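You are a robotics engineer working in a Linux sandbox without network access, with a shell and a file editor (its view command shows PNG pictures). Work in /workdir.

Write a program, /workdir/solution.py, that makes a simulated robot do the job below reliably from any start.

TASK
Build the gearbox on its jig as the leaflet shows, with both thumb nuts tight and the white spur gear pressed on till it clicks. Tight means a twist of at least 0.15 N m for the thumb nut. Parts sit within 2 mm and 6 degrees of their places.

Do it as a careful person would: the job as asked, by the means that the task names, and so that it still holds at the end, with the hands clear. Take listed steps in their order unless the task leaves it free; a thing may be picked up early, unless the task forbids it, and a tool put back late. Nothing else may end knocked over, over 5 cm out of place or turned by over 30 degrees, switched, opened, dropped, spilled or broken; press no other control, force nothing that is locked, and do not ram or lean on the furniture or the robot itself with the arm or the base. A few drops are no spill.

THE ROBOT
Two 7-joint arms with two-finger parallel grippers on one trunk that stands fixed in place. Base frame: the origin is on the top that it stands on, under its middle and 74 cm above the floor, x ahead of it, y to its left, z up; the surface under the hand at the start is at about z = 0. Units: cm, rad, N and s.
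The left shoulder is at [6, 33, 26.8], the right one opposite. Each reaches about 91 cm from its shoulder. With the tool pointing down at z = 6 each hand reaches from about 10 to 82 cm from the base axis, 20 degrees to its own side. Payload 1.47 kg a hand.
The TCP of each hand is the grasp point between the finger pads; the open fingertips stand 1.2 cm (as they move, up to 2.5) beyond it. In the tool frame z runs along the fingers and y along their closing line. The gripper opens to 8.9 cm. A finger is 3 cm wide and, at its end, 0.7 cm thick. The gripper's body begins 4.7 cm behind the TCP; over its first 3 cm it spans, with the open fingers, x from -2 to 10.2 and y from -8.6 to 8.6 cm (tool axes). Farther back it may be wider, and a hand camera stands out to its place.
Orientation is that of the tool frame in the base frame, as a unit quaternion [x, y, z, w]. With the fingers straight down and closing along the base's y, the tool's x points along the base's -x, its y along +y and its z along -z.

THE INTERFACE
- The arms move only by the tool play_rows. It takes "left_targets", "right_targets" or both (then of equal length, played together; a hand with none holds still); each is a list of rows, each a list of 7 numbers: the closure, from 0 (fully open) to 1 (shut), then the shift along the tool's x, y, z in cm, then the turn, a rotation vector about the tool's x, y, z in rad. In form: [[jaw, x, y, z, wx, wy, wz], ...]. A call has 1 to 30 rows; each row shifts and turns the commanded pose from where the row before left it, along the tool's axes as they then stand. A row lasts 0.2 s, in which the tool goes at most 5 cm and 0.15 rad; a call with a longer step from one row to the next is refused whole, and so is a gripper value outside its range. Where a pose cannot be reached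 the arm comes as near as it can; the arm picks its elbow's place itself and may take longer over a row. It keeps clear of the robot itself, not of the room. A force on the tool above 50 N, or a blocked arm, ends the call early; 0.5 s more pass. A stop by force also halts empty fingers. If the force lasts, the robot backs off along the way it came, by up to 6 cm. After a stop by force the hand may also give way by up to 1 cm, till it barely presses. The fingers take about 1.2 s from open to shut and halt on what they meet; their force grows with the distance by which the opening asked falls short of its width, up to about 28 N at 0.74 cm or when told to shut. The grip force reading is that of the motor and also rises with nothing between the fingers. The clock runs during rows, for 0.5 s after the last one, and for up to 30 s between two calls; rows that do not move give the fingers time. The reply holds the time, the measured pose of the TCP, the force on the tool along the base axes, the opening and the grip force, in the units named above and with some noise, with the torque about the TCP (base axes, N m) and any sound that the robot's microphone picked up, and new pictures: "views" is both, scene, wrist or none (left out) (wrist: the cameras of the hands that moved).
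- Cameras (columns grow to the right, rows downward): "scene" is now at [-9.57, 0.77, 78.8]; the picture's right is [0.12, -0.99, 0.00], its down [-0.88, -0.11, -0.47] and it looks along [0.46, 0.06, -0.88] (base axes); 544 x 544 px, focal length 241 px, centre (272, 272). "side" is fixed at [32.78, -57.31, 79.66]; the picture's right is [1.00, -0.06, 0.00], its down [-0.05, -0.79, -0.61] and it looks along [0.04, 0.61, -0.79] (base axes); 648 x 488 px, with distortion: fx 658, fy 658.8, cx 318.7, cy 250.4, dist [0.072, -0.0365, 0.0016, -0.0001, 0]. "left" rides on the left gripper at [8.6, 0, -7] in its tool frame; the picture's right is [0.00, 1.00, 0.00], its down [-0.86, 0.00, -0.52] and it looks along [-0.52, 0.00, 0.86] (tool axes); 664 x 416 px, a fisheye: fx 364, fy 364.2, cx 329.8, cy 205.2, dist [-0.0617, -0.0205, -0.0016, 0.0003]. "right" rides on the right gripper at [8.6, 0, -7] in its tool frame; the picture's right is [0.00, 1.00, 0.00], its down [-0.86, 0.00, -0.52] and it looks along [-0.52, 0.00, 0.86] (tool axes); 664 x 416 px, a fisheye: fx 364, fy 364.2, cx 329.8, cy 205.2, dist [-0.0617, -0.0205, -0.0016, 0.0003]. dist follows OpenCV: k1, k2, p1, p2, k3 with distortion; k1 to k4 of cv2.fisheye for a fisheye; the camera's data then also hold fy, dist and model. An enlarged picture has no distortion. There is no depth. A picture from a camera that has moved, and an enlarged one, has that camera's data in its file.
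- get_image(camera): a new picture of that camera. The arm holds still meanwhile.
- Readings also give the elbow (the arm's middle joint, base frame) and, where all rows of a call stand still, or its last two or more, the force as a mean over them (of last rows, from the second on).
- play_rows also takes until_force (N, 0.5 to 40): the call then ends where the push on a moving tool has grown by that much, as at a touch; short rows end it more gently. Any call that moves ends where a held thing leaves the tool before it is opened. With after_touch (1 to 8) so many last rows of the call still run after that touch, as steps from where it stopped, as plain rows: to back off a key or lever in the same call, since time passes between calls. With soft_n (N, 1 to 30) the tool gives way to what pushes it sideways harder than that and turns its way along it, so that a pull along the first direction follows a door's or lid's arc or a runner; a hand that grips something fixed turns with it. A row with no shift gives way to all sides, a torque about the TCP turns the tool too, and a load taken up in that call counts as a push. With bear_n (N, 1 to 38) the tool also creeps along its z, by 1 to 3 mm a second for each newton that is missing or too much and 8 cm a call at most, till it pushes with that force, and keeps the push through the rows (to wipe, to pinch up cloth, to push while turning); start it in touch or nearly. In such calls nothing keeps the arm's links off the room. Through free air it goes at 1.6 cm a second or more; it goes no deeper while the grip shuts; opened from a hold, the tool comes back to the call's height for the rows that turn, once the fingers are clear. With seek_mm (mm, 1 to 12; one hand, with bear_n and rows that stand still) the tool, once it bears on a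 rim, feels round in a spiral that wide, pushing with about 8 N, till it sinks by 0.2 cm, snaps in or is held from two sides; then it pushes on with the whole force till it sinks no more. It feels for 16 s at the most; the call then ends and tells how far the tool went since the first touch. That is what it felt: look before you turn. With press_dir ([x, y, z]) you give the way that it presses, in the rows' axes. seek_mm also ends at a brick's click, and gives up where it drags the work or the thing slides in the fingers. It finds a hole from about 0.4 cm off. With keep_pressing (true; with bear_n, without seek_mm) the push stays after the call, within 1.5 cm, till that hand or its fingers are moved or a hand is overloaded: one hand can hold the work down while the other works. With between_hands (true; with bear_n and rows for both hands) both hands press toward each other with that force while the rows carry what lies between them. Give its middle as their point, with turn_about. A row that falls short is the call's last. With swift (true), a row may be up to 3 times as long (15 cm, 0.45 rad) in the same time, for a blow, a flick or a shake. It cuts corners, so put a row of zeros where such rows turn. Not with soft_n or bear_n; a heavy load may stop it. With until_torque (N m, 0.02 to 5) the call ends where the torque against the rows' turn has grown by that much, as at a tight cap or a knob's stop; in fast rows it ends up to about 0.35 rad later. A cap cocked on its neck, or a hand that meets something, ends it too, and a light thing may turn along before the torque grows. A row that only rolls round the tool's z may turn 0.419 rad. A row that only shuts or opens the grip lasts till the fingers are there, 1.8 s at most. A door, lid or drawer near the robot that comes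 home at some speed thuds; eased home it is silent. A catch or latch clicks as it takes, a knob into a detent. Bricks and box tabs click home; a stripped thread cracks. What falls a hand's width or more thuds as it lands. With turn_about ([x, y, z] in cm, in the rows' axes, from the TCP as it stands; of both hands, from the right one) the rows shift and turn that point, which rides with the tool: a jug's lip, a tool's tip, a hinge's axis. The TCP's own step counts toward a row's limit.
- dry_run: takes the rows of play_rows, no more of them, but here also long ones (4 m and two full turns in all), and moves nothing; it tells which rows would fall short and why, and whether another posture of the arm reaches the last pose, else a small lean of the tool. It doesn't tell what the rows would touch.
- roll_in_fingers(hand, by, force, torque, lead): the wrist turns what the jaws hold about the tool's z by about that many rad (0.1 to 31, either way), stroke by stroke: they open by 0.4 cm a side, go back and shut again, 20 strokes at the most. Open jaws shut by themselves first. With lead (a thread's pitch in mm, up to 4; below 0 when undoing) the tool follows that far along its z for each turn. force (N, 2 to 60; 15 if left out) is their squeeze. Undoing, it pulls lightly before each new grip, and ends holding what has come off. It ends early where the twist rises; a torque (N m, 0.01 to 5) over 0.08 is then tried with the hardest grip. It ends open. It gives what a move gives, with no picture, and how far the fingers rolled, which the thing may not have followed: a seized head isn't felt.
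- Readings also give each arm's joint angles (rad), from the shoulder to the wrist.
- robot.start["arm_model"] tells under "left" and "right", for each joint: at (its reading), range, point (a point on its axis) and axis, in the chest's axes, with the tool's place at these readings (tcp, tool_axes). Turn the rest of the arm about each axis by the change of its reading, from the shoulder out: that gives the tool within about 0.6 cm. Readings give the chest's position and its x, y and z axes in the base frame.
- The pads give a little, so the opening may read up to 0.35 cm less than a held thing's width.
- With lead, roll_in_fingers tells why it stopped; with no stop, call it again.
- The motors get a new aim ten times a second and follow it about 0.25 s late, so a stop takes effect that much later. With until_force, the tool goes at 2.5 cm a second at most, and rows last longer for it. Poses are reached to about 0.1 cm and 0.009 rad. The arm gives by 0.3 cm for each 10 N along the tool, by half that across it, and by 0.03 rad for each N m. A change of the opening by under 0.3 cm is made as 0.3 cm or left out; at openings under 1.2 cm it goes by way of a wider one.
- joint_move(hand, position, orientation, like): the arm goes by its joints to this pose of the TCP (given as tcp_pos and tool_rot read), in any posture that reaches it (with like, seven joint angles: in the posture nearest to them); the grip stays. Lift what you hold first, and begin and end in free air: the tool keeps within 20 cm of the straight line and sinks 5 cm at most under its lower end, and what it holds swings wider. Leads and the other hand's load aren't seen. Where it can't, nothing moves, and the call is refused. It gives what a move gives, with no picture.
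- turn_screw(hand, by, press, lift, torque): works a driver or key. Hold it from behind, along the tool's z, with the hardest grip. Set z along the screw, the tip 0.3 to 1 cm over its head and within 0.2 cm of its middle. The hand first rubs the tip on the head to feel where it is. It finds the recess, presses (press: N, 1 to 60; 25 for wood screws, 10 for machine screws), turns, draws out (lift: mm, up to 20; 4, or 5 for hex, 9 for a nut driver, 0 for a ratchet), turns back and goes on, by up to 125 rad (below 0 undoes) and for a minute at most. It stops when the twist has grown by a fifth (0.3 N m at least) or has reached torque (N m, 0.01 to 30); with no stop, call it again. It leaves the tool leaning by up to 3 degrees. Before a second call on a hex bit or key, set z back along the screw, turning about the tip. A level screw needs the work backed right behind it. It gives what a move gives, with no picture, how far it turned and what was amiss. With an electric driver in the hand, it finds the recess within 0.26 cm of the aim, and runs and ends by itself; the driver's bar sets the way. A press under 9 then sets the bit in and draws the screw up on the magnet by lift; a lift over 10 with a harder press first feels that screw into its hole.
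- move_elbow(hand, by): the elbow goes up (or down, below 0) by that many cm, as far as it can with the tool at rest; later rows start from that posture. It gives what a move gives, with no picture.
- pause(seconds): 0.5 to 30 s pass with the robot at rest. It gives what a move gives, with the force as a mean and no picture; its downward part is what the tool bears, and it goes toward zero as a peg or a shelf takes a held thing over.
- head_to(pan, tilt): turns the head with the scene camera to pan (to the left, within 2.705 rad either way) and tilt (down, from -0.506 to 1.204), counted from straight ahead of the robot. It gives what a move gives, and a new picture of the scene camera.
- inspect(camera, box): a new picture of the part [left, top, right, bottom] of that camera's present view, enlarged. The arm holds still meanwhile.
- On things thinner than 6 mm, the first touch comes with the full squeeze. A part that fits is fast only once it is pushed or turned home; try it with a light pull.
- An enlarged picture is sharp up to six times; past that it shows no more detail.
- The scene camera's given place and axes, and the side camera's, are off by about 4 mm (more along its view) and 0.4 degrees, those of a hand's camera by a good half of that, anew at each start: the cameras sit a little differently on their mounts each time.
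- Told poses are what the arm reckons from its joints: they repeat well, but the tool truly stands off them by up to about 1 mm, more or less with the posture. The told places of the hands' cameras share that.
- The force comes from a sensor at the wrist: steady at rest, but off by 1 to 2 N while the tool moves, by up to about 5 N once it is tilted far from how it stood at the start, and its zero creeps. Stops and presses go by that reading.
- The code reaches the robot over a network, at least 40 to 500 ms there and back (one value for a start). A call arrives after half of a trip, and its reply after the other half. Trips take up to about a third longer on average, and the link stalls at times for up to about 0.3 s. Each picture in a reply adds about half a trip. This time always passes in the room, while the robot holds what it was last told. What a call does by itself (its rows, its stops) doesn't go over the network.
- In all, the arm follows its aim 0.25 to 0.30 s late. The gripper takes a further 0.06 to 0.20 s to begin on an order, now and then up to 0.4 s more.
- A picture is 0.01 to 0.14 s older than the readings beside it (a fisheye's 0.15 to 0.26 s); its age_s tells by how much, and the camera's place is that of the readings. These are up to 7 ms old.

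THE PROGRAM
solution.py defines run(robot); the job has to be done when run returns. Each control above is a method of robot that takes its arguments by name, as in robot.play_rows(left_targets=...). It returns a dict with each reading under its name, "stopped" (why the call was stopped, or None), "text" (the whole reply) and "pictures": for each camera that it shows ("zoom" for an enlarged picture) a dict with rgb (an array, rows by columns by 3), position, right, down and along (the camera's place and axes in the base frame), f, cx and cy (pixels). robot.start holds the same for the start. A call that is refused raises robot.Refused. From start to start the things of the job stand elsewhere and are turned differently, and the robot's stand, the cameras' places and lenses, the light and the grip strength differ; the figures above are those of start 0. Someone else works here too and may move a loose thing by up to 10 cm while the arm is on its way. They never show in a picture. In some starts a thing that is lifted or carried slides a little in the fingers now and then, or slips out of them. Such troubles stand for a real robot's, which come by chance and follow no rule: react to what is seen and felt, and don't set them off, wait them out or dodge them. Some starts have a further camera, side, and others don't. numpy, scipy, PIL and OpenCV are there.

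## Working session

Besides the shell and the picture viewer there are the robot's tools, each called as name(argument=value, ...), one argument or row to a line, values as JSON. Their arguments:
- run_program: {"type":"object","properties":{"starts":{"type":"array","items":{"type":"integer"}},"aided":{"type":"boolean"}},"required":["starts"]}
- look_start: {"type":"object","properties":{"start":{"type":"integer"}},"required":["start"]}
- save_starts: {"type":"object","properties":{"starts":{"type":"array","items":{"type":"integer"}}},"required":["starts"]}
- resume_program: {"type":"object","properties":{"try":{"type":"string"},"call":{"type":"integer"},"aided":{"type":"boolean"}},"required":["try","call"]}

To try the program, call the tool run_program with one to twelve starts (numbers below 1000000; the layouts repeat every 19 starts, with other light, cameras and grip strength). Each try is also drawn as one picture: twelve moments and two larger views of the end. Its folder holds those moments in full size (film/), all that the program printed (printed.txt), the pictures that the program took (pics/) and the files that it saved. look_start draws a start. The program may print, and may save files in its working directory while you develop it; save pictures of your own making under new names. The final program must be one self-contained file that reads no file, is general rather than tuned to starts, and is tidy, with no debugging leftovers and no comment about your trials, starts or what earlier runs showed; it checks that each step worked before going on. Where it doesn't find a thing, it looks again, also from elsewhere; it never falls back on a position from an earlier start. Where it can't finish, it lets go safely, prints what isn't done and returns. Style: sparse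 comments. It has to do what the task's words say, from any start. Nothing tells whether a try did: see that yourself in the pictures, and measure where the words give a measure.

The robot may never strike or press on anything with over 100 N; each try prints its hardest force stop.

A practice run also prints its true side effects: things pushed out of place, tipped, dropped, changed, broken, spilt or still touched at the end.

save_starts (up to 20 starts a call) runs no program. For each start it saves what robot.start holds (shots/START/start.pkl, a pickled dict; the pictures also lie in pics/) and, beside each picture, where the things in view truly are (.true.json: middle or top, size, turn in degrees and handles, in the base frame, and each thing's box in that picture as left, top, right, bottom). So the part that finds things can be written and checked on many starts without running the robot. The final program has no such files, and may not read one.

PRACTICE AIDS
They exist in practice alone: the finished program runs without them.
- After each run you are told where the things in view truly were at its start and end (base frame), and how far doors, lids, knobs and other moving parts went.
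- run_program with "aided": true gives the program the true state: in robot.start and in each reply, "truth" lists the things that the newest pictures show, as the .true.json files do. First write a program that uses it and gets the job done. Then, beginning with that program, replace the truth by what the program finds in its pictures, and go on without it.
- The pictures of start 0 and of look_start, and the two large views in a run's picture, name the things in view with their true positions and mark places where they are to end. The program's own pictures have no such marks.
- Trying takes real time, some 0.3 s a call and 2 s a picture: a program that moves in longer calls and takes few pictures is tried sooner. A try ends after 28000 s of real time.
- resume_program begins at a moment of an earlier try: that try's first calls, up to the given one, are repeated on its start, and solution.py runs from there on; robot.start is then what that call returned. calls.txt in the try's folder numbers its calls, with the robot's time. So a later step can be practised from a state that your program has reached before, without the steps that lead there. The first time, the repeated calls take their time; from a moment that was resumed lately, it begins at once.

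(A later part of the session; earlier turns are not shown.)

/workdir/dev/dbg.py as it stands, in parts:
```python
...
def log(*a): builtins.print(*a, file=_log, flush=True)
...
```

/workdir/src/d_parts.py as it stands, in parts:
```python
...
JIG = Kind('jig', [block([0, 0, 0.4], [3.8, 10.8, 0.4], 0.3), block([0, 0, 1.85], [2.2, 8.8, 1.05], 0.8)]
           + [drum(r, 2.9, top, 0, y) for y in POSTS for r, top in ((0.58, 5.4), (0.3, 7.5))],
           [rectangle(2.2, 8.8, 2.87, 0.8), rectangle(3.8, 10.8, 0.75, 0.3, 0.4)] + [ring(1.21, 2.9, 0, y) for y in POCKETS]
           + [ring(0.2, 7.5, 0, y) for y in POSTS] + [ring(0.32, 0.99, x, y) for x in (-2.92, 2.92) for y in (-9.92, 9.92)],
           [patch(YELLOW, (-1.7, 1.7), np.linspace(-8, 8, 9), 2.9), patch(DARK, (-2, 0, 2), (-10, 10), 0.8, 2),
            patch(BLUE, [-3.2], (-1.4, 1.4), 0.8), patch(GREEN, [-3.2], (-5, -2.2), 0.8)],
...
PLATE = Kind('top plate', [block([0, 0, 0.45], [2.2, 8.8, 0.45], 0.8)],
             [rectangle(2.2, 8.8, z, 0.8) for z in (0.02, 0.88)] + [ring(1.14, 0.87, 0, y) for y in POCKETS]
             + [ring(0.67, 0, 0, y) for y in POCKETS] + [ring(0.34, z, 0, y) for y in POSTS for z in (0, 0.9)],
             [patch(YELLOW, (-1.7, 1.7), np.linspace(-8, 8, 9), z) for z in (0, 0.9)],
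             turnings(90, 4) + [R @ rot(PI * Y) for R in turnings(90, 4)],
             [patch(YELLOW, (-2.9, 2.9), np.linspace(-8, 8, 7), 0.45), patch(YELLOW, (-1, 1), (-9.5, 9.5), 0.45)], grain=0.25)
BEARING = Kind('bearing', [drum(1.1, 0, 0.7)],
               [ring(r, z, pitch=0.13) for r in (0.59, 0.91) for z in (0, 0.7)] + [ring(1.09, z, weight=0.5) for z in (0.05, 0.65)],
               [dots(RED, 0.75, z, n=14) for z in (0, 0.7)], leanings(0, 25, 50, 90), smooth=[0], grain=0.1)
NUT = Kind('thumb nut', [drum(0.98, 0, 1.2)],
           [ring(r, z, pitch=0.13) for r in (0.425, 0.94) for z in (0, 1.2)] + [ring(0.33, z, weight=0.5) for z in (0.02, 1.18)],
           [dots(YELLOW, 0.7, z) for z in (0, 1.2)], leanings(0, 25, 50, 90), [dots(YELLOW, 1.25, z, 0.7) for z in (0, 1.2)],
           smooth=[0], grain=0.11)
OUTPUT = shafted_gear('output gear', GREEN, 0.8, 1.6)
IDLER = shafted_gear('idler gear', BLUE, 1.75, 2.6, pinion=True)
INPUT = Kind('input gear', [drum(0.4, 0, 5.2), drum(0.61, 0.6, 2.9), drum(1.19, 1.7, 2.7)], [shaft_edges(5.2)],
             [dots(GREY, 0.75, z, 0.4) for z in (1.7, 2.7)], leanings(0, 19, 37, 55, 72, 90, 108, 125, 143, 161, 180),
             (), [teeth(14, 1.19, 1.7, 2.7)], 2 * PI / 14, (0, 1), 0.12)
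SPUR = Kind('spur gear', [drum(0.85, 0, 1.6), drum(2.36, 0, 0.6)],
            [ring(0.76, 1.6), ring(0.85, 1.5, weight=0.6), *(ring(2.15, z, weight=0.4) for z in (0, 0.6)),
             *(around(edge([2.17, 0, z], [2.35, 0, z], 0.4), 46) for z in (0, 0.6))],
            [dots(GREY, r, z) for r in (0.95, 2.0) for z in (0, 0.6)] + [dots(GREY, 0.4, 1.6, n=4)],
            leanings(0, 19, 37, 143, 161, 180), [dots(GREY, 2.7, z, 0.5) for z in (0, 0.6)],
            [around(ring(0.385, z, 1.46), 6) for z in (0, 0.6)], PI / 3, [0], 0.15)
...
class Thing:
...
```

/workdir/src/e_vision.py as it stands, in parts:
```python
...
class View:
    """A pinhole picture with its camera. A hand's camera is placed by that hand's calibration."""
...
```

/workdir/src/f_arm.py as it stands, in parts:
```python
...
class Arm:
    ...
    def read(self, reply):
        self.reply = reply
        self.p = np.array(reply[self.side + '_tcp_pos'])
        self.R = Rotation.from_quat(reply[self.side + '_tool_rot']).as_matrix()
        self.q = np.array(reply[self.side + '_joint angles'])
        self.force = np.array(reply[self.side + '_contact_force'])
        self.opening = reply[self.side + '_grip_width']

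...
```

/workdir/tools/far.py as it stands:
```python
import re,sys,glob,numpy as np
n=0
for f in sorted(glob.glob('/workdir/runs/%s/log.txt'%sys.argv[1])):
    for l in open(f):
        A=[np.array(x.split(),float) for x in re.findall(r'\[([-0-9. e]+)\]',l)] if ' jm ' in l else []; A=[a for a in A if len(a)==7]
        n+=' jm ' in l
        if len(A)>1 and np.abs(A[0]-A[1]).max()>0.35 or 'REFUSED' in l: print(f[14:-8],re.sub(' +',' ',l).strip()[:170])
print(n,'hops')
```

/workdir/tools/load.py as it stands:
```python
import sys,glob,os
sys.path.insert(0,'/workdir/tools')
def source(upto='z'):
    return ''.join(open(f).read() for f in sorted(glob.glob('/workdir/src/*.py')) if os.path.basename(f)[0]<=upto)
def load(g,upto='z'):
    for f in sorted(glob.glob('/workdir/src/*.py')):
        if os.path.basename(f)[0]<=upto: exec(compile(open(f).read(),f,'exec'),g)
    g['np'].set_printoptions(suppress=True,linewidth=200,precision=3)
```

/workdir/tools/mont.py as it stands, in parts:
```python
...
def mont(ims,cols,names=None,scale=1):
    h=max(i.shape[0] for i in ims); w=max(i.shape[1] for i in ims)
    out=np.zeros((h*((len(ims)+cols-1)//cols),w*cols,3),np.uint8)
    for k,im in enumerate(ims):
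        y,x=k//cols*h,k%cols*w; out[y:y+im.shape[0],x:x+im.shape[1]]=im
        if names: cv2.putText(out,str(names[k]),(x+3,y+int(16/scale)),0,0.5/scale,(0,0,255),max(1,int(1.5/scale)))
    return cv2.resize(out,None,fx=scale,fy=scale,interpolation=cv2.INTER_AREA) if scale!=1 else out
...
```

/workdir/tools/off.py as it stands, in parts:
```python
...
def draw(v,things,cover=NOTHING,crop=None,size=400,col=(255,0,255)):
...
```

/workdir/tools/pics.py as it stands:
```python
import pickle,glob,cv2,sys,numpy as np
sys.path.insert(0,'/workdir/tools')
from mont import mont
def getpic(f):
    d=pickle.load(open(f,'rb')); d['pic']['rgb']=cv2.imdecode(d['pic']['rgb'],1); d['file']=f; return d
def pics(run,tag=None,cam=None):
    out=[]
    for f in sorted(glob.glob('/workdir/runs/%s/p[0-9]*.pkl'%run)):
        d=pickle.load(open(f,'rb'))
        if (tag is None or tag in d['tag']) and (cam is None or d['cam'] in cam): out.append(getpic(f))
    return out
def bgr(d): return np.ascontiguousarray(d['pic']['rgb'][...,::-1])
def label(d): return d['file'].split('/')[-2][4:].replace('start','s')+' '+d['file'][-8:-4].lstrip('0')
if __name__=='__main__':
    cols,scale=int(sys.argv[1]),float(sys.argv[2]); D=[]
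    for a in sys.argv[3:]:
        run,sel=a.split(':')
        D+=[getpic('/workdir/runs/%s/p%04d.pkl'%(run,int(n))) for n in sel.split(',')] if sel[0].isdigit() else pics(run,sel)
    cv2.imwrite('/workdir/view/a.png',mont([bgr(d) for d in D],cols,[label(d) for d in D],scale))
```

```bash
cd /workdir && grep -h "^real" runs/017*/log.txt; python3 tools/far.py '017*' | cut -c1-150 | head -50; tools/lg 017_start0 | grep -n "MOUNT\|!!"
```

```text
real 870
real 2446
real 1389
real 620
017_start0 REFUSED joint_move it found no way there; nothing moved [ 0.06 -0.41 0.51 2.72 -1.27 0.07 -0.47]
017_start0 REFUSED joint_move it found no way there; nothing moved [ 0.06 -0.41 0.51 2.72 -1.27 0.07 -0.47]
017_start0 REFUSED joint_move it found no way there; nothing moved [ 0.06 -0.41 0.51 2.72 -1.27 0.07 -0.47]
017_start0 REFUSED joint_move it found no way there; nothing moved [ 0.25 -0.51 0.49 2.82 -1.24 -0.06 -1.12]
017_start0 REFUSED joint_move it found no way there; nothing moved [ 0.26 -0.54 0.46 2.8 -1.25 -0.12 -1.12]
017_start0 REFUSED joint_move it found no way there; nothing moved [ 0.26 -0.59 0.45 2.78 -1.25 -0.05 -1.12]
017_start1 REFUSED joint_move it found no way there; nothing moved [ 0.97 -0.6 -0.25 2.97 -0.28 1.36 -0.1 ]
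017_start1 REFUSED joint_move it found no way there; nothing moved [ 0.97 -0.6 -0.25 2.97 -0.28 1.36 -0.1 ]
017_start1 REFUSED joint_move it found no way there; nothing moved [ 0.97 -0.6 -0.25 2.97 -0.28 1.36 -0.1 ]
017_start1 REFUSED joint_move it found no way there; nothing moved [ 1.76 -0.97 -0.95 2.96 -0.7 1.67 0.25]
017_start1 REFUSED joint_move it found no way there; nothing moved [ 1.74 -1.04 -0.85 2.92 -0.62 1.78 0.24]
017_start1 REFUSED joint_move it found no way there; nothing moved [ 1.74 -1.04 -0.85 2.92 -0.62 1.78 0.24]
017_start1 REFUSED joint_move it found no way there; nothing moved [1.18 0.59 0.22 1.68 0.01 0.73 2.4 ]
017_start1 REFUSED joint_move it found no way there; nothing moved [1.18 0.59 0.22 1.68 0.01 0.73 2.4 ]
017_start1 REFUSED joint_move it found no way there; nothing moved [1.18 0.59 0.22 1.68 0.01 0.73 2.4 ]
017_start1 REFUSED joint_move it found no way there; nothing moved [ 0.17 -0.72 0.68 2.98 0.18 1.34 -0.55]
017_start1 REFUSED joint_move it found no way there; nothing moved [ 0.17 -0.72 0.68 2.98 0.18 1.34 -0.55]
017_start1 REFUSED joint_move it found no way there; nothing moved [ 0.17 -0.72 0.68 2.98 0.18 1.34 -0.55]
017_start1 REFUSED joint_move it found no way there; nothing moved [-0.33 -1.35 1.28 2.92 0.7 1.67 -1.15]
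017_start1 REFUSED joint_move it found no way there; nothing moved [-0.33 -1.35 1.28 2.92 0.7 1.67 -1.15]
017_start1 REFUSED joint_move it found no way there; nothing moved [-0.33 -1.35 1.28 2.92 0.7 1.67 -1.15]
017_start1 REFUSED joint_move it found no way there; nothing moved [ 2.14 -1.7 -1.28 2.87 -0.92 2.25 0.75]
017_start1 REFUSED joint_move it found no way there; nothing moved [ 2.14 -1.7 -1.28 2.87 -0.92 2.25 0.75]
017_start1 REFUSED joint_move it found no way there; nothing moved [ 2.14 -1.7 -1.28 2.87 -0.92 2.25 0.75]
017_start1 REFUSED joint_move it found no way there; nothing moved [ 2. -0.86 -1. 2.96 2.41 -1.11 -2.45]
017_start1 REFUSED joint_move it found no way there; nothing moved [ 2. -0.86 -1. 2.96 2.41 -1.11 -2.45]
017_start1 REFUSED joint_move it found no way there; nothing moved [ 2. -0.86 -1. 2.96 2.41 -1.11 -2.45]
344 hops
34:> MOUNT lower output bearing
78:> MOUNT lower idler bearing
120:> MOUNT lower input bearing
172:> MOUNT output gear
208:> MOUNT idler gear
219:!! idler gear: the idler gear is no longer there
222:> MOUNT idler gear
235:!! idler gear: the idler gear is not where it was
238:> MOUNT idler gear
275:> MOUNT input gear
359:> MOUNT top plate
398:> MOUNT upper output bearing
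442:> MOUNT upper idler bearing
485:> MOUNT upper input bearing
510:!! upper input bearing: the left arm refuses a posture
521:!! Stopped: the left arm refuses a posture. Not done: upper input bearing, right thumb nut, left thumb nut, spur gear.
```

```bash
cd /workdir && W=170 tools/lg 017_start0 208 240 | grep -v " pic "; echo ...; W=170 tools/lg 017_start0 275 358 | grep -v " pic "; echo ...;  W=170 tools/lg 017_start0 485 530 | grep -v " pic "
```

```text
> MOUNT idler gear
> take idler[37.3 -3.6 2.12] t4 s1.09
 plan_grasp: left 0.76 hold 0 open 2.2 direct 1 pitch 0.00 tilt 0.07 (0.8s)
 [125] t253 jm l [38.47 -4.27 11.32]
 locate: idler[37.23 -3.66 2.02] t0 s0.84 TRUE d[0.03 0.04 -0.08] t0 (1.6s)
 plan_grasp: left 0.58 hold 0 open 2.2 direct 1 pitch 0.00 tilt 0.00 (0.3s)
 [127] t256 play_ l [38.44 -4.31 11.34] f [-0.3 -0.2 -0.2] w 2.24 
 [128] t258 jm l [37.24 -3.65 9.54]
 sharpen: idler[36.86 -3.54 2.11] t4 s0.08 TRUE d[-1.24 -7.14 0.31] t37 (0.7s)
!! idler gear: the idler gear is no longer there
> recover
 [130] t260 play_ l [37.23 -3.65 9.52] f [-0.1 -0.1 -0.2] w 2.24 
> MOUNT idler gear
> take idler[37.23 -3.66 2.02] t0 s2.00
 plan_grasp: left 0.45 hold 0 open 2.2 direct 1 pitch 0.00 tilt 0.00 (0.2s)
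 [131] t261 jm l [38.4 -2.98 11.21]
 locate: idler[34.84 -2.77 2.26] t56 s0.36 TRUE d[-3.26 -6.37 0.46] t37 (2.4s)
 [133] t266 jm l [38.19 -4.61 11.22]
 locate: idler[37.11 -1.87 7.52] t122 s0.45 TRUE d[-0.99 -5.47 5.72] t37 (3.0s)
> glance [37.23 -3.66 2.02]
 [135] t270 jm l [43.59 -5.36 19.74]
 absorb: gear [31,-17,0.6:1.27] beari[25,23,0.6:1.35] top p[45,2,0.5:1.47 23,2,0.4:0.77] idler[38,3,1.9:1.04] outpu[] spur [40,-19,1.0:1.06 30,21,2.0:0.65] beari[20,24,1.
!! idler gear: the idler gear is not where it was
> recover
 [137] t301 play_ l [43.62 -5.34 19.75] f [0.1 -0.1 -0.1] w 2.24 
> MOUNT idler gear
> take idler[38.4 3.41 1.93] t36 s1.04
 plan_grasp: left 1.02 hold 0 open 2.2 direct 1 pitch 0.00 tilt 0.63 (2.4s)
...
> MOUNT input gear
> take input[37.51 17.95 2.6] t0 s0.82
 plan_grasp: left 0.60 hold 0 open 2.2 direct 1 pitch 0.00 tilt 0.00 (0.4s)
 [157] t353 jm l [36.55 17. 11.8]
 locate: input[37.49 17.87 2.59] t0 s0.72 TRUE d[0.09 -0.03 -0.01] t0 (1.3s)
 plan_grasp: left 0.58 hold 0 open 2.2 direct 1 pitch 0.00 tilt 0.00 (0.6s)
 [159] t356 play_ l [36.59 16.98 11.77] f [0. -0.2 -0.1] w 2.15 
 [160] t358 jm l [37.49 17.87 9.54] OFF [0.53 -0.17 -0.09 2.65 -0.02 0.66 -0.95]
 sharpen: input[37.47 17.86 2.62] t1 s0.70 TRUE d[0.07 -0.04 0.02] t0 (0.5s)
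> close [37.47 17.86 5.81]
 [162] t364 play_ l [37.47 17.87 5.71] f [0.1 -0.2 0.2] w 2.15 {uf4.5}
 [163] t365 play_ l [37.46 17.87 5.81] f [0.1 -0.2 0.] w 0.76 
 [164] t368 play_ l [37.43 17.89 8.75] f [0. -0.1 -0.4] w 0.76 {uf12}
 [165] t369 play_ l [37.47 17.81 12.79] f [0. -0.2 -0.5] w 0.76 
> insert input gear
 check_hold: in tool [-0.07 -0.02 5.96] axis [-0.01 0. -1.] s0.57 TRUE d[0.05 0.11 -0.17] t0 (2.0s)
 [167] t371 jm l [29.54 9.47 15.36]
 [168] t374 play_ l [29.53 9.44 10.57] f [0. -0.1 -0.2] w 0.76 {uf5}
 check_hold: in tool [-0.18 -0. 5.94] axis [0.02 0. -1.] s0.56 TRUE d[0.03 0.12 -0.16] t1 (1.9s)
 assembly: d [-0.02 -0.03 0.] yaw 0.0006 (0.0s)
 line_up: goal [29.53 9.5 8.44] (1.9s)
 [170] t375 play_ l [29.5 9.49 9.92] f [0.2 -0.4 -0.2] w 0.76 {uf5}
 [171] t378 play_ l [29.52 9.47 9.05] f [0.4 1. 1.2] w 0.76 {uf3.5} stopped in row 11 (left hand): force's line, as far along as t
 [172] t382 play_ l [29.56 9.78 8.69] f [-0.2 2.2 1.9] w 0.76 {'bear_n': 4, 'soft_n': 2, , }
 [173] t384 play_ l [29.48 9.49 10.5] f [0.2 -0.1 -0.3] w 0.76 
 check_hold: in tool [-0.17 -0. 5.94] axis [0.01 -0. -1.] s0.56 TRUE d[0.09 0.16 -0.14] t1 (2.4s)
 assembly: d [-0.02 -0.01 -0.] yaw -0.0000 (0.0s)
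 line_up: goal [29.51 9.52 8.44] (2.4s)
 [175] t386 play_ l [29.45 9.45 9.8] f [0.2 -0.3 -0.4] w 0.76 {uf5}
 [176] t389 play_ l [29.47 9.46 9.] f [0.1 1.2 1.] w 0.76 {uf3.5} stopped in row 12 (left hand): force's line, as far along as t
 [177] t393 play_ l [29.43 9.71 8.74] f [0.2 1.4 2.7] w 0.76 {'bear_n': 4, 'soft_n': 2, , }
 [178] t395 play_ l [29.48 9.54 10.43] f [0.3 -0.2 -0.5] w 0.76 
 check_hold: in tool [-0.12 0. 6.05] axis [-0.03 -0. -1.] s0.56 TRUE d[-0. 0.26 -0.23] t1 (1.8s)
 assembly: d [-0.01 -0.01 0.] yaw -0.0005 (0.0s)
 line_up: goal [29.63 9.33 8.55] (1.9s)
 [180] t397 play_ l [29.62 9.27 9.96] f [0.1 -0.1 -0.1] w 0.76 {uf5}
 [181] t400 play_ l [29.67 9.38 9.02] f [0.2 0.5 0.9] w 0.76 {uf3.5} stopped in row 11 (left hand): force's line, as far along as t
 [182] t404 play_ l [29.62 9.59 8.81] f [-0.4 1.8 3.1] w 0.76 {'bear_n': 4, 'soft_n': 2, , }
 [183] t406 play_ l [29.67 9.28 10.51] f [0.2 0. -0.4] w 0.76 
 check_hold: in tool [-0.17 -0.01 5.94] axis [0.01 -0. -1.] s0.57 TRUE d[0.1 0.2 -0.13] t1 (2.1s)
 assembly: d [-0.01 -0.01 0.] yaw 0.0006 (0.0s)
 line_up: goal [29.41 9.52 8.45] (2.2s)
 [185] t407 play_ l [29.47 9.53 9.81] f [0.3 -0.3 -0.2] w 0.76 {uf5}
 [186] t410 play_ l [29.46 9.51 8.98] f [0.1 0.6 0.8] w 0.76 {uf3.5} stopped in row 11 (left hand): force's line, as far along as t
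 [187] t414 play_ l [29.47 9.77 8.69] f [0.2 2.3 3.9] w 0.76 {'bear_n': 4, 'soft_n': 2, , }
 [188] t416 play_ l [29.39 9.4 10.41] f [0.2 -0.1 -0.5] w 0.76 
 check_hold: in tool [-0.15 -0.02 5.9] axis [0.02 0. -1.] s0.55 TRUE d[0.09 0.06 -0.09] t1 (1.9s)
 assembly: d [-0.02 -0.02 0.] yaw 0.0001 (0.0s)
 line_up: goal [29.51 9.68 8.4] (1.9s)
 [190] t418 play_ l [29.49 9.51 9.73] f [0.2 0. -0.3] w 0.76 {uf5}
 [191] t421 play_ l [29.48 9.63 8.92] f [0.3 0. -0.1] w 0.76 {uf3.5} stopped in row 12 (left hand): force's line, as far along as t
 [192] t425 play_ l [29.54 9.8 8.63] f [0.1 1.5 3.1] w 0.76 {'bear_n': 4, 'soft_n': 2, , }
 [193] t427 play_ l [29.44 9.63 10.36] f [0.1 -0.1 -0.7] w 0.76 
 check_hold: in tool [-0.19 -0.01 5.94] axis [0.02 -0. -1.] s0.56 TRUE d[0.04 0.12 -0.08] t1 (2.2s)
 assembly: d [-0.03 -0.01 -0.] yaw 0.0003 (0.1s)
 line_up: goal [29.51 9.41 8.44] (2.3s)
 [195] t428 play_ l [29.47 9.4 9.78] f [0.1 -0.1 -0.4] w 0.76 {uf5}
 [196] t431 play_ l [29.48 9.41 9.08] f [0.3 0.4 0.5] w 0.76 {uf3.5} stopped in row 10 (left hand): force's line, as far along as t
 [197] t435 play_ l [29.41 9.71 8.79] f [0.4 2.3 2.6] w 0.76 {'bear_n': 4, 'soft_n': 2, , }
 [198] t437 play_ l [29.55 9.33 10.46] f [0.1 0. -0.7] w 0.76 
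 check_hold: in tool [-0.14 0.01 6.05] axis [-0.02 -0.01 -1.] s0.56 TRUE d[0.06 0.15 -0.19] t1 (1.8s)
 assembly: d [-0.01 0.01 0.] yaw 0.0001 (0.0s)
 line_up: goal [29.61 9.48 8.55] (1.9s)
 [200] t439 play_ l [29.63 9.35 10.] f [0.2 -0.2 -0.2] w 0.76 {uf5}
 [201] t442 play_ l [29.59 9.47 8.72] f [-0.3 0.3 0.3] w 0.76 {uf3.5} stopped in row 15 (left hand): force's line, as far along as t
 insert: True (120.1s)
 [202] t444 play_ l [29.59 9.46 8.72] f [0.1 -0.1 0.2] w 1.75 
 [203] t445 play_ l [29.62 9.43 10.22] f [0. 0.1 0.] w 1.75 
 [204] t446 play_ l [29.67 9.46 12.6] f [0. -0.2 0.1] w 1.75 
> in_place input gear
 assembly: d [-0.01 0.02 -0.] yaw 0.0002 (0.2s)
 in_place: True input[29.58 9.64 5.06] t0 s0.73 TRUE d[0.08 0.04 -0.04] t0 (2.1s)
 mount: DONE (145.4s)
...
> MOUNT upper input bearing
> take beari[19.65 23.73 1.7] t8 s1.36
 plan_grasp: left 2.00 hold 0 open 3.6 direct 1 pitch 0.20 tilt 0.32 (2.1s)
 plan_grasp: right 1.54 hold 0 open 3.6 direct 1 pitch 0.00 tilt 0.14 (2.0s)
 [275] t585 jm l [40.49 3.01 21.74]
 [276] t587 jm l [20.01 22.41 10.9]
 locate: beari[19.63 23.7 1.73] t1 s0.88 TRUE d[-0.07 -0.1 0.03] t0 (1.2s)
 plan_grasp: left 1.74 hold 0 open 3.6 direct 1 pitch 0.00 tilt 0.00 (2.7s)
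 plan_grasp: right 1.54 hold 0 open 3.6 direct 1 pitch 0.00 tilt 0.00 (2.5s)
 [278] t596 play_ l [20.03 22.42 10.85] f [0.1 -0.4 -0.1] w 3.56 
 [279] t598 jm l [19.63 23.7 9.47]
 sharpen: beari[19.59 23.73 1.68] t1 s0.87 TRUE d[-0.11 -0.07 -0.02] t0 (0.4s)
> close [19.59 23.73 4.2]
 [281] t604 play_ l [19.57 23.73 4.13] f [0.1 -0.2 0.1] w 3.56 {uf4.5}
 [282] t605 play_ l [19.58 23.72 4.13] f [0. -0.3 0.] w 2.21 
 [283] t608 play_ l [19.63 23.71 7.22] f [0. -0.2 -0.5] w 2.21 {uf12}
 [284] t609 play_ l [19.55 23.74 9.74] f [0.1 -0.2 -0.4] w 2.21 
> insert bearing
 check_hold: in tool [-0.04 -0.01 2.83] axis [0.01 -0.01 -1.] s0.76 TRUE d[-0.12 0.04 -0.04] t0 (1.7s)
 REFUSED joint_move it found no way there; nothing moved [0.06 -0.41 0.51 2.72 -1.27 0.07 -0.47]
 REFUSED joint_move it found no way there; nothing moved [0.06 -0.41 0.51 2.72 -1.27 0.07 -0.47]
 REFUSED joint_move it found no way there; nothing moved [0.06 -0.41 0.51 2.72 -1.27 0.07 -0.47]
!! upper input bearing: the left arm refuses a posture
> recover
 [286] t612 play_ l [19.55 23.74 9.76] f [0.1 -0.2 -0.5] w 2.21 
> put_down
 check_hold: in tool [-0.05 -0.01 2.84] axis [0.02 -0.01 -1.] s0.75 TRUE d[-0.11 0.04 -0.03] t0 (1.7s)
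 [288] t614 jm l [19.58 23.68 12.79]
 REFUSED joint_move it found no way there; nothing moved [0.25 -0.51 0.49 2.82 -1.24 -0.06 -1.12]
 [289] t615 jm l [19.55 23.6 15.79]
 REFUSED joint_move it found no way there; nothing moved [0.26 -0.54 0.46 2.8 -1.25 -0.12 -1.12]
 REFUSED joint_move it found no way there; nothing moved [0.26 -0.59 0.45 2.78 -1.25 -0.05 -1.12]
!! Stopped: the left arm refuses a posture. Not done: upper input bearing, right thumb nut, left thumb nut, spur gear.
> recover
 [290] t616 play_ l [19.52 23.61 15.73] f [0. -0.2 -0.5] w 2.21 
> put_down
 check_hold: in tool [-0.05 -0.01 2.84] axis [0.01 -0. -1.] s0.75 TRUE d[-0.04 0.01 -0.06] t0 (2.0s)
 [292] t619 jm l [19.4 15.46 15.28]
 [293] t620 jm l [18.02 8.69 9.85]
 [294] t626 play_ l [18.03 8.7 2.89] f [0.2 -0.1 0.] w 2.21 {uf3} stopped in row 27 (left hand): force's line, as far along as t
 [295] t628 play_ l [18.03 8.71 2.89] f [0. -0.2 -0.3] w 3.17 
```

```bash
cd /workdir && tools/lg 017_start1 | grep -n "MOUNT\|!!" | tr '\n' ' ' | cut -c1-2500; echo; n=$(grep -n "MOUNT right thumb" runs/017_start1/log.txt | head -1 | cut -d: -f1); sed -n "$n,\$p" runs/017_start1/log.txt | sed -E 's/ +/ /g' | grep -v " pic " | uniq | cut -c1-160 | head -70
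```

```text
37:> MOUNT lower output bearing 84:> MOUNT lower idler bearing 128:> MOUNT lower input bearing 158:!! lower input bearing: the bearing had to be set down 161:> MOUNT lower input bearing 205:> MOUNT output gear 243:> MOUNT idler gear 282:!! idler gear: the grasp of the idler gear failed 285:> MOUNT idler gear 326:> MOUNT input gear 366:!! input gear: the input gear is not in its place 369:> MOUNT input gear 428:> MOUNT top plate 439:!! top plate: the top plate is not where it was 442:> MOUNT top plate 472:!! top plate: the grasp of the top plate failed 475:> MOUNT top plate 514:> MOUNT upper output bearing 557:> MOUNT upper idler bearing 601:> MOUNT upper input bearing 644:> MOUNT right thumb nut 659:!! right thumb nut: the left arm refuses a posture 662:> MOUNT right thumb nut 676:!! right thumb nut: the left arm refuses a posture 679:> MOUNT right thumb nut 698:!! right thumb nut: the right arm refuses a posture 701:> MOUNT right thumb nut 725:!! right thumb nut: the left arm refuses a posture 728:> MOUNT right thumb nut 743:!! right thumb nut: the left arm refuses a posture 746:> MOUNT right thumb nut 765:!! right thumb nut: the left arm refuses a posture 768:> MOUNT right thumb nut 787:!! right thumb nut: the left arm refuses a posture 790:!! Stopped: gave up on the right thumb nut. Not done: right thumb nut, left thumb nut, spur gear. 

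> MOUNT right thumb nut
> take thumb[15.14 30.48 0.6 ] t0 s1.28
 plan_grasp: left 3.05 hold 0 open 3.4 direct 1 pitch 0.40 tilt 0.40 (25.6s)
 plan_grasp: right 7.49 hold 0 open 2.7 direct 0 pitch 1.05 tilt 1.05 (24.1s)
 [368] t990 jm l [19.66 33.08 12.19] [ 0.54 -1.13 -0.81 2.98 -0.48 1.46 0.88]
 locate: thumb[15.04 30.64 0.51] t0 s0.72 TRUE d[-0.06 0.04 -0.09] t0 (0.9s)
 plan_grasp: left 3.50 hold 0 open 2.7 direct 1 pitch 0.60 tilt 0.60 (20.6s)
 plan_grasp: right inf (18.5s)
 [370] t1022 play_ l [19.66 33.12 12.21] f [-0.6 0.2 0.5] w 2.68 
 REFUSED joint_move it found no way there; nothing moved [ 0.97 -0.6 -0.25 2.97 -0.28 1.36 -0.1 ]
 [371] t1024 jm l [16.07 28.85 12.79] [ 0.94 -0.69 -0.19 2.93 -0.25 1.5 -0.13]
 REFUSED joint_move it found no way there; nothing moved [ 0.97 -0.6 -0.25 2.97 -0.28 1.36 -0.1 ]
 [372] t1025 jm l [16.07 28.85 12.79] [ 0.94 -0.69 -0.19 2.93 -0.25 1.49 -0.12]
 REFUSED joint_move it found no way there; nothing moved [ 0.97 -0.6 -0.25 2.97 -0.28 1.36 -0.1 ]
!! right thumb nut: the left arm refuses a posture
> recover
 [373] t1026 play_ l [16.09 28.86 12.82] f [-0.6 -0.5 -0.5] w 2.68 
> MOUNT right thumb nut
> take thumb[15.04 30.64 0.51] t0 s2.00
 plan_grasp: left 3.49 hold 0 open 3.4 direct 1 pitch 0.80 tilt 0.80 (18.2s)
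 plan_grasp: right inf (17.1s)
 [374] t1057 jm l [18.53 28.81 13.54] [ 1.06 -0.9 -0.49 2.92 -0.42 1.52 0.18] OFF [ 1.11 -0.91 -0.55 2.92 -0.45 1.54 0.21]
 [375] t1058 jm l [19.56 28.03 12.1 ] [ 1.23 -1.07 -0.85 2.92 -0.6 1.54 0.5 ] OFF [ 1.29 -1.13 -0.9 2.91 -0.64 1.58 0.55]
 locate: thumb[15.15 30.69 0.52] t0 s0.80 TRUE d[ 0.05 0.09 -0.08] t0 (0.7s)
 plan_grasp: left 3.22 hold 0 open 3.4 direct 1 pitch 0.60 tilt 0.60 (18.1s)
 plan_grasp: right inf (17.7s)
 [377] t1089 play_ l [19.57 28.04 12.14] f [-0.7 0.2 -0.2] w 3.41 
 REFUSED joint_move it found no way there; nothing moved [ 1.76 -0.97 -0.95 2.96 -0.7 1.67 0.25]
 REFUSED joint_move it found no way there; nothing moved [ 1.74 -1.04 -0.85 2.92 -0.62 1.78 0.24]
!! right thumb nut: the left arm refuses a posture
> recover
 [378] t1090 play_ l [19.57 28.04 12.14] f [-0.7 0. -0.1] w 3.41 
> MOUNT right thumb nut
> take thumb[15.15 30.69 0.52] t0 s2.00
 plan_grasp: left 3.36 hold 0 open 3.4 direct 1 pitch 0.60 tilt 0.60 (18.1s)
 plan_grasp: right inf (18.8s)
 [379] t1122 jm l [20.12 29.55 12.79] [ 1.2 -1.25 -0.94 2.89 -0.67 1.65 0.73] OFF [ 1.26 -1.33 -0.98 2.89 -0.71 1.71 0.8 ]
 [380] t1123 jm l [20.36 30.69 12.12] [ 1.23 -1.49 -1.09 2.87 -0.79 1.8 1.03] OFF [ 1.29 -1.59 -1.12 2.86 -0.83 1.88 1.1 ]
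 locate: thumb[15.34 30.65 0.68] t2 s0.82 TRUE d[0.24 0.05 0.08] t0 (0.7s)
 plan_grasp: left 2.90 hold 0 open 3.4 direct 1 pitch 0.40 tilt 0.40 (23.4s)
 plan_grasp: right 2.70 hold 0 open 3.4 direct 1 pitch 0.20 tilt 0.20 (34.6s)
 [382] t1155 jm l [24.69 45.54 40.15] [ 0.51 -1.14 -0.54 2.17 -0.35 1.87 0.43] OFF [ 0.61 -1.2 -0.55 2.16 -0.4 1.9 0.51]
 [383] t1156 jm l [17.67 32.99 66.14] [-0. -0.9 0. 1.45 0. 2. -0.01]
 [384] t1158 play_ r [ 17.67 -32.94 66.15] f [-1.4 -0.5 -0.5] w 3.31 
 [385] t1161 jm r [43.05 -0.75 49.31] [ 0.57 -0.16 0.13 1.57 0.01 1.36 1.2 ]
 REFUSED joint_move it found no way there; nothing moved [1.18 0.59 0.22 1.68 0.01 0.73 2.4 ]
 [386] t1162 jm r [43.07 -0.79 52.35] [ 0.56 -0.11 0.14 1.43 0.01 1.46 1.2 ]
 REFUSED joint_move it found no way there; nothing moved [1.18 0.59 0.22 1.68 0.01 0.73 2.4 ]
 [387] t1163 jm r [43.09 -0.83 55.37] [ 0.56 -0.05 0.15 1.26 -0. 1.56 1.21]
 REFUSED joint_move it found no way there; nothing moved [1.18 0.59 0.22 1.68 0.01 0.73 2.4 ]
!! right thumb nut: the right arm refuses a posture
> recover
 [388] t1164 play_ r [43.09 -0.82 55.34] f [-1. -1.5 -0.7] w 3.31 
> MOUNT right thumb nut
> take thumb[15.34 30.65 0.68] t0 s2.00
 plan_grasp: right 2.77 hold 0 open 3.4 direct 1 pitch 0.20 tilt 0.20 (24.8s)
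 plan_grasp: left 3.28 hold 0 open 3.4 direct 1 pitch 0.60 tilt 0.60 (26.1s)
 [389] t1196 jm r [20.37 29.3 12.27] [1.15 0.7 0.11 1.37 0.31 1.11 1.35]
 locate: thumb[14.95 30.58 0.46] t0 s0.79 TRUE d[-0.15 -0.02 -0.14] t0 (0.8s)
 plan_grasp: right inf (14.9s)
 plan_grasp: left 3.87 hold 0 open 2.7 direct 1 pitch 0.60 tilt 0.60 (17.6s)
 [391] t1228 jm r [29.61 24.88 23.26] [1.02 0.5 0.09 1.38 0.27 1.23 1.19]
 [392] t1229 jm r [36.69 17.66 33.65] [0.89 0.3 0.05 1.4 0.24 1.33 1.01]
 [393] t1230 jm r [40.94 8.36 43.1 ] [0.78 0.1 0. 1.41 0.21 1.44 0.83] OFF [0.73 0.1 0.05 1.41 0.2 1.44 0.84]
 [394] t1232 jm r [41.95 -1.91 51.16] [ 0.7 -0.09 -0.05 1.41 0.14 1.56 0.69] OFF [ 0.57 -0.1 0.06 1.41 0.15 1.56 0.68]
 [395] t1233 jm r [ 39.88 -12.51 57.74] [ 0.5 -0.29 -0.03 1.42 0.11 1.67 0.52]
 [396] t1234 jm r [ 34.63 -21.91 62.52] [ 0.33 -0.5 -0.02 1.44 0.08 1.78 0.34]
 [397] t1236 jm r [ 26.85 -28.9 65.29] [ 0.17 -0.7 -0.01 1.44 0.04 1.89 0.17]
 [398] t1237 jm r [ 17.67 -33.01 66.14] [ 0. -0.9 0. 1.45 -0. 2. 0. ]
 [399] t1238 play_ l [17.7 32.99 66.14] f [-0.3 0.3 1.1] w 2.68 
```

```bash
cd /workdir && cat > tools/fits.py <<'E'
# fits.py run n[,n..] crop : draws the saved fits on their pictures
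import sys; A=sys.argv[1:]; exec(open('/workdir/tools/off.py').read())
K={k.name:k for k in (JIG,PLATE,BEARING,NUT,OUTPUT,IDLER,INPUT,SPUR)}
ims=[];labs=[]; size=int(os.environ.get('S',420)); crop=float(os.environ.get('C',1.3))
for a in A:
  run,ns=a.split(':')
  for n in map(int,ns.split(',')):
    d=getpic('/workdir/runs/%s/p%04d.pkl'%(run,n)); v=View(d['pic']); F=sorted(glob.glob('/workdir/runs/%s/f%04d_*.pkl'%(run,n)))
    if F:
        *T,(v.eye,v.axes,v.blockers)=pickle.load(open(F[-1],'rb')); T=[Thing(K[t[0]],*t[1:]) for t in T]
        ims.append(draw(v,T,crop=T[0].kind.size*crop,size=size))
    else: im=bgr(d); k=size/max(im.shape); ims.append(cv2.resize(im,None,fx=k,fy=k,interpolation=cv2.INTER_AREA))
    labs.append(label(d))
cv2.imwrite('/workdir/view/a.png',mont(ims,min(len(ims),int(os.environ.get('N',3))),labs))
E
S=520 C=1.1 python3 tools/fits.py 017_start0:161,166,169
```

```text
(no output)
```

View /workdir/view/a.png

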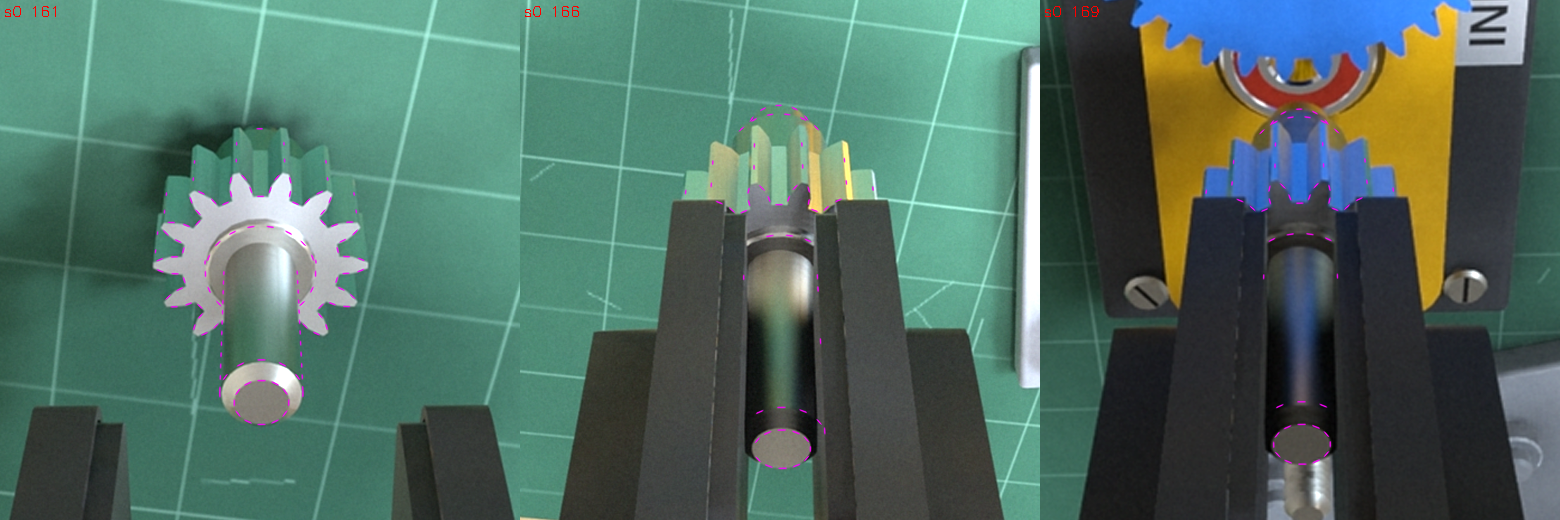

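```bash
cd /workdir && cat > tools/lg <<'E'
#!/bin/bash
# lg run [from to] : log lines, compact
f=$(ls -d /workdir/runs/$1 | tail -1)/log.txt
sed -n "${2:-1},${3:-\$}p" $f | sed -E "s/ +/ /g; s/\[ /[/g; s/ \]/]/g; s/ OFF .*//; s/'until_force': /uf/; s/'press_dir': \[[^]]*\]//; s/'turn_about': \[[^]]*\]//; s/stopped: //; s/ stopped in row ([0-9]+) \((left|right) hand\): force.*/ STOP\1/; s/play_ //; s/ \([0-9.]+s\)//; s/^ \[([0-9]+)\] pic (\w+).*/ pic\1/; s/'//g" | ( [ -n "$Q" ] && cat || sed -E "s/(jm [lr] \[[^]]*\]) \[[^]]*\]/\1/" ) | cut -c1-${W:-170} | awk '{ if ($0 ~ /^ pic/) printf "%s", $0; else print }'
E
tools/lg 017_start1 143 158; echo ...; tools/lg 017_start1 243 282; echo ...; tools/lg 017_start1 326 385
```

```text
 [87] t227 l [21.55 53.63 4.04] f [-0.2 0.6 0.4] w 2.16 
 [88] t230 l [21.54 53.58 7.09] f [-0.2 0.6 0.3] w 2.16 {uf12}
 [89] t231 l [21.56 53.57 9.7] f [-0.5 0.5 0.2] w 2.16 
> insert bearing
 pic90 check_hold: in tool [0.12 -0.01 2.6] axis [0.01 0.01 -1.] s0.64 TRUE d[0.06 0.13 0.05] t0
 insert: False
> put_down
 pic91 check_hold: in tool [0.13 -0. 2.59] axis [0.01 0. -1.] s0.64 TRUE d[0.07 0.14 0.05] t0
 [92] t234 jm l [36.26 45.1 9.6]
 [93] t240 l [36.14 45.15 2.76] f [-0.3 0.1 1.] w 2.16 {uf3} STOP27
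 [94] t242 l [36.21 45.06 2.72] f [-0.3 0.6 0.5] w 3.2 
 [95] t244 l [36.21 45.07 5.26] f [-0.2 0.5 0.4] w 3.2 
 [96] t245 l [36.21 45.06 9.51] f [0. 0.5 0.4] w 3.2 
!! lower input bearing: the bearing had to be set down
...
> MOUNT idler gear
> take idler[11.94 18.08 1.95] t38 s0.82
 plan_grasp: right 3.68 hold 0 open 2.2 direct 1 pitch 0.80 tilt 0.41
 plan_grasp: left 3.23 hold 0 open 2.2 direct 1 pitch 0.80 tilt 0.41
 [142] t380 jm l [19.33 22.14 12.53]
 [143] t381 jm l [16.46 20.21 12.08]
 [144] t382 jm l [13.25 18.43 11.15]
 pic145 locate: idler[12.09 17.96 1.77] t38 s0.77 TRUE d[0.09 -0.04 -0.03] t37
 plan_grasp: right 3.45 hold 0 open 2.2 direct 1 pitch 0.60 tilt 0.49
 plan_grasp: left 2.98 hold 0 open 2.2 direct 1 pitch 0.80 tilt 0.15
 [146] t413 l [13.25 18.47 11.14] f [-0.4 0.6 0.8] w 2.16 
 [147] t415 jm l [11.15 18.53 9.73]
 pic148 sharpen: idler[12.01 17.98 1.77] t38 s0.70 TRUE d[0.01 -0.02 -0.03] t37
> close [10.88 18.87 5.04]
 [149] t421 l [10.91 18.86 5.] f [-0.4 0.6 0.3] w 2.16 {uf4.5}
 [150] t422 l [10.91 18.87 5.] f [-0.4 0.6 0.2] w 1.16 
 [151] t423 l [10.91 18.87 5.] f [-0.3 0.5 0.2] w 2.16 
 [152] t424 l [11.11 18.57 7.51] f [-0.5 0.5 -0.2] w 2.16 
 [153] t425 l [11.16 18.52 9.66] f [-0.4 0.7 0.3] w 2.16 
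> glance [12.01 17.98 1.77]
 [154] t427 jm l [29.15 36.42 38.29]
 [155] t429 jm l [17.67 32.99 66.14]
 [156] t432 jm r [44.96 -3.77 52.39]
 [157] t435 jm r [24.48 31.17 12.]
 pic158 [159] t438 jm r [24.48 31.17 12.]
 pic160 [161] t441 jm r [24.48 31.16 12.]
 pic162 [163] t444 jm r [24.48 31.16 12.]
 pic164 use: right [24.5 30.99 0.] [-0.02 -0.17 -0.26] mount [-0.06 -0.13 -0.18 0.12 0.43 0.08][0.41 0.5 0.48 0.46]
 [165] t447 jm r [22.28 28.05 14.83]
 [166] t448 jm r [20.59 24.16 17.06]
 [167] t450 jm r [17.71 14.69 19.49]
 pic168 absorb: gear [17,7,0.6:1.44 37,-9,0.6:1.17] beari[27,56,0.6:1.40 15,9,0.6:1.08] top p[7,56,0.5:1.43 24,31,0.4:1.22] idler[12,18,1.8:2.00] outpu[] spur [33,25,1.0:1.14 21
!! idler gear: the grasp of the idler gear failed
...
> MOUNT input gear
> take input[49.18 11.63 2.6] t0 s0.76
 plan_grasp: left 1.20 hold 0 open 2.2 direct 1 pitch 0.00 tilt 0.00
 plan_grasp: right 0.76 hold 0 open 2.2 direct 1 pitch 0.00 tilt 0.00
 [192] t580 jm r [24.62 31.27 15.63]
 [193] t581 jm r [48.01 10.96 14.8]
 [194] t582 jm r [48.01 10.96 11.8]
 pic195 locate: input[49.23 11.38 2.55] t0 s0.73 TRUE d[0.03 -0.02 -0.05] t0
 plan_grasp: left 1.22 hold 0 open 2.2 direct 1 pitch 0.00 tilt 0.00
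 plan_grasp: right 0.66 hold 0 open 2.2 direct 1 pitch 0.00 tilt 0.00
 [196] t588 r [48.03 10.93 11.85] f [-0.4 -0.8 -0.2] w 2.24 
 [197] t590 jm r [49.23 11.39 14.54]
 pic198 sharpen: input[49.17 11.4 2.5] t0 s0.72 TRUE d[-0.03 -0. -0.1] t0
> close [49.17 11.4 5.7]
 [199] t598 r [49.23 11.4 5.64] f [-0.5 -0.7 -0.1] w 2.24 {uf4.5}
 [200] t599 r [49.23 11.4 5.65] f [-0.4 -0.8 0.] w 0.75 
 [201] t602 r [49.22 11.35 8.7] f [-0.3 -0.8 -0.7] w 0.75 {uf12}
 [202] t603 r [49.21 11.36 14.74] f [-0.2 -0.7 -0.6] w 0.75 
> insert input gear
 pic203 check_hold: in tool [-0.09 0.04 5.73] axis [0.02 -0.01 -1.] s0.45 TRUE d[0.03 -0.08 -0.09] t0
 [204] t605 jm r [49.19 11.34 22.77]
 [205] t608 jm r [24.55 34.58 15.14]
 [206] t612 r [24.6 34.58 10.28] f [-0.2 -0.7 -0.7] w 0.75 {uf5}
 pic207 check_hold: in tool [-0.14 -0.03 6.04] axis [-0.04 0.01 -1.] s0.49 TRUE d[0.09 -0.31 -0.37] t1
 assembly: d [-0.07 0.05 0.] yaw 0.0018
 line_up: goal [24.31 34.98 8.53]
 [208] t613 r [24.38 34.98 9.99] f [-0.4 -0.8 -0.6] w 0.75 {uf5}
 [209] t617 r [24.36 34.98 8.75] f [-0.6 -0.6 0.6] w 0.75 {uf3.5} STOP17
 insert: True
 [210] t618 r [24.36 34.97 8.74] f [-0.4 -0.7 0.1] w 1.72 
 [211] t620 r [24.32 34.95 10.23] f [-0.6 -0.5 -0.6] w 1.76 
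 [212] t621 r [24.29 34.96 12.48] f [-0.4 -0.8 0.2] w 1.76 
> in_place input gear
 pic213 assembly: d [-0.03 0.02 0.01] yaw -0.0014
 in_place: False input[24.48 34.66 5.57] t1 s0.70 TRUE d[-0.02 -0.14 -0.13] t1
!! input gear: the input gear is not in its place
> recover
 [214] t622 r [24.3 34.94 12.45] f [-0.3 -0.8 -0.1] w 1.76 
> MOUNT input gear
> survey
 [215] t624 jm r [34.07 29.53 24.96]
 [216] t625 jm r [41.4 20.77 36.5]
 [217] t626 jm r [45.33 9.82 46.55]
 [218] t628 jm r [45.49 -1.97 54.91]
 [219] t630 jm r [42.18 -13.5 61.05]
 [220] t631 jm r [35.67 -23.06 65.01]
 [221] t632 jm r [27.05 -29.66 66.67]
 [222] t634 jm r [17.67 -33.01 66.14]
 pic223 pic224 pic225 pic226 pic227 pic228 pic229
```

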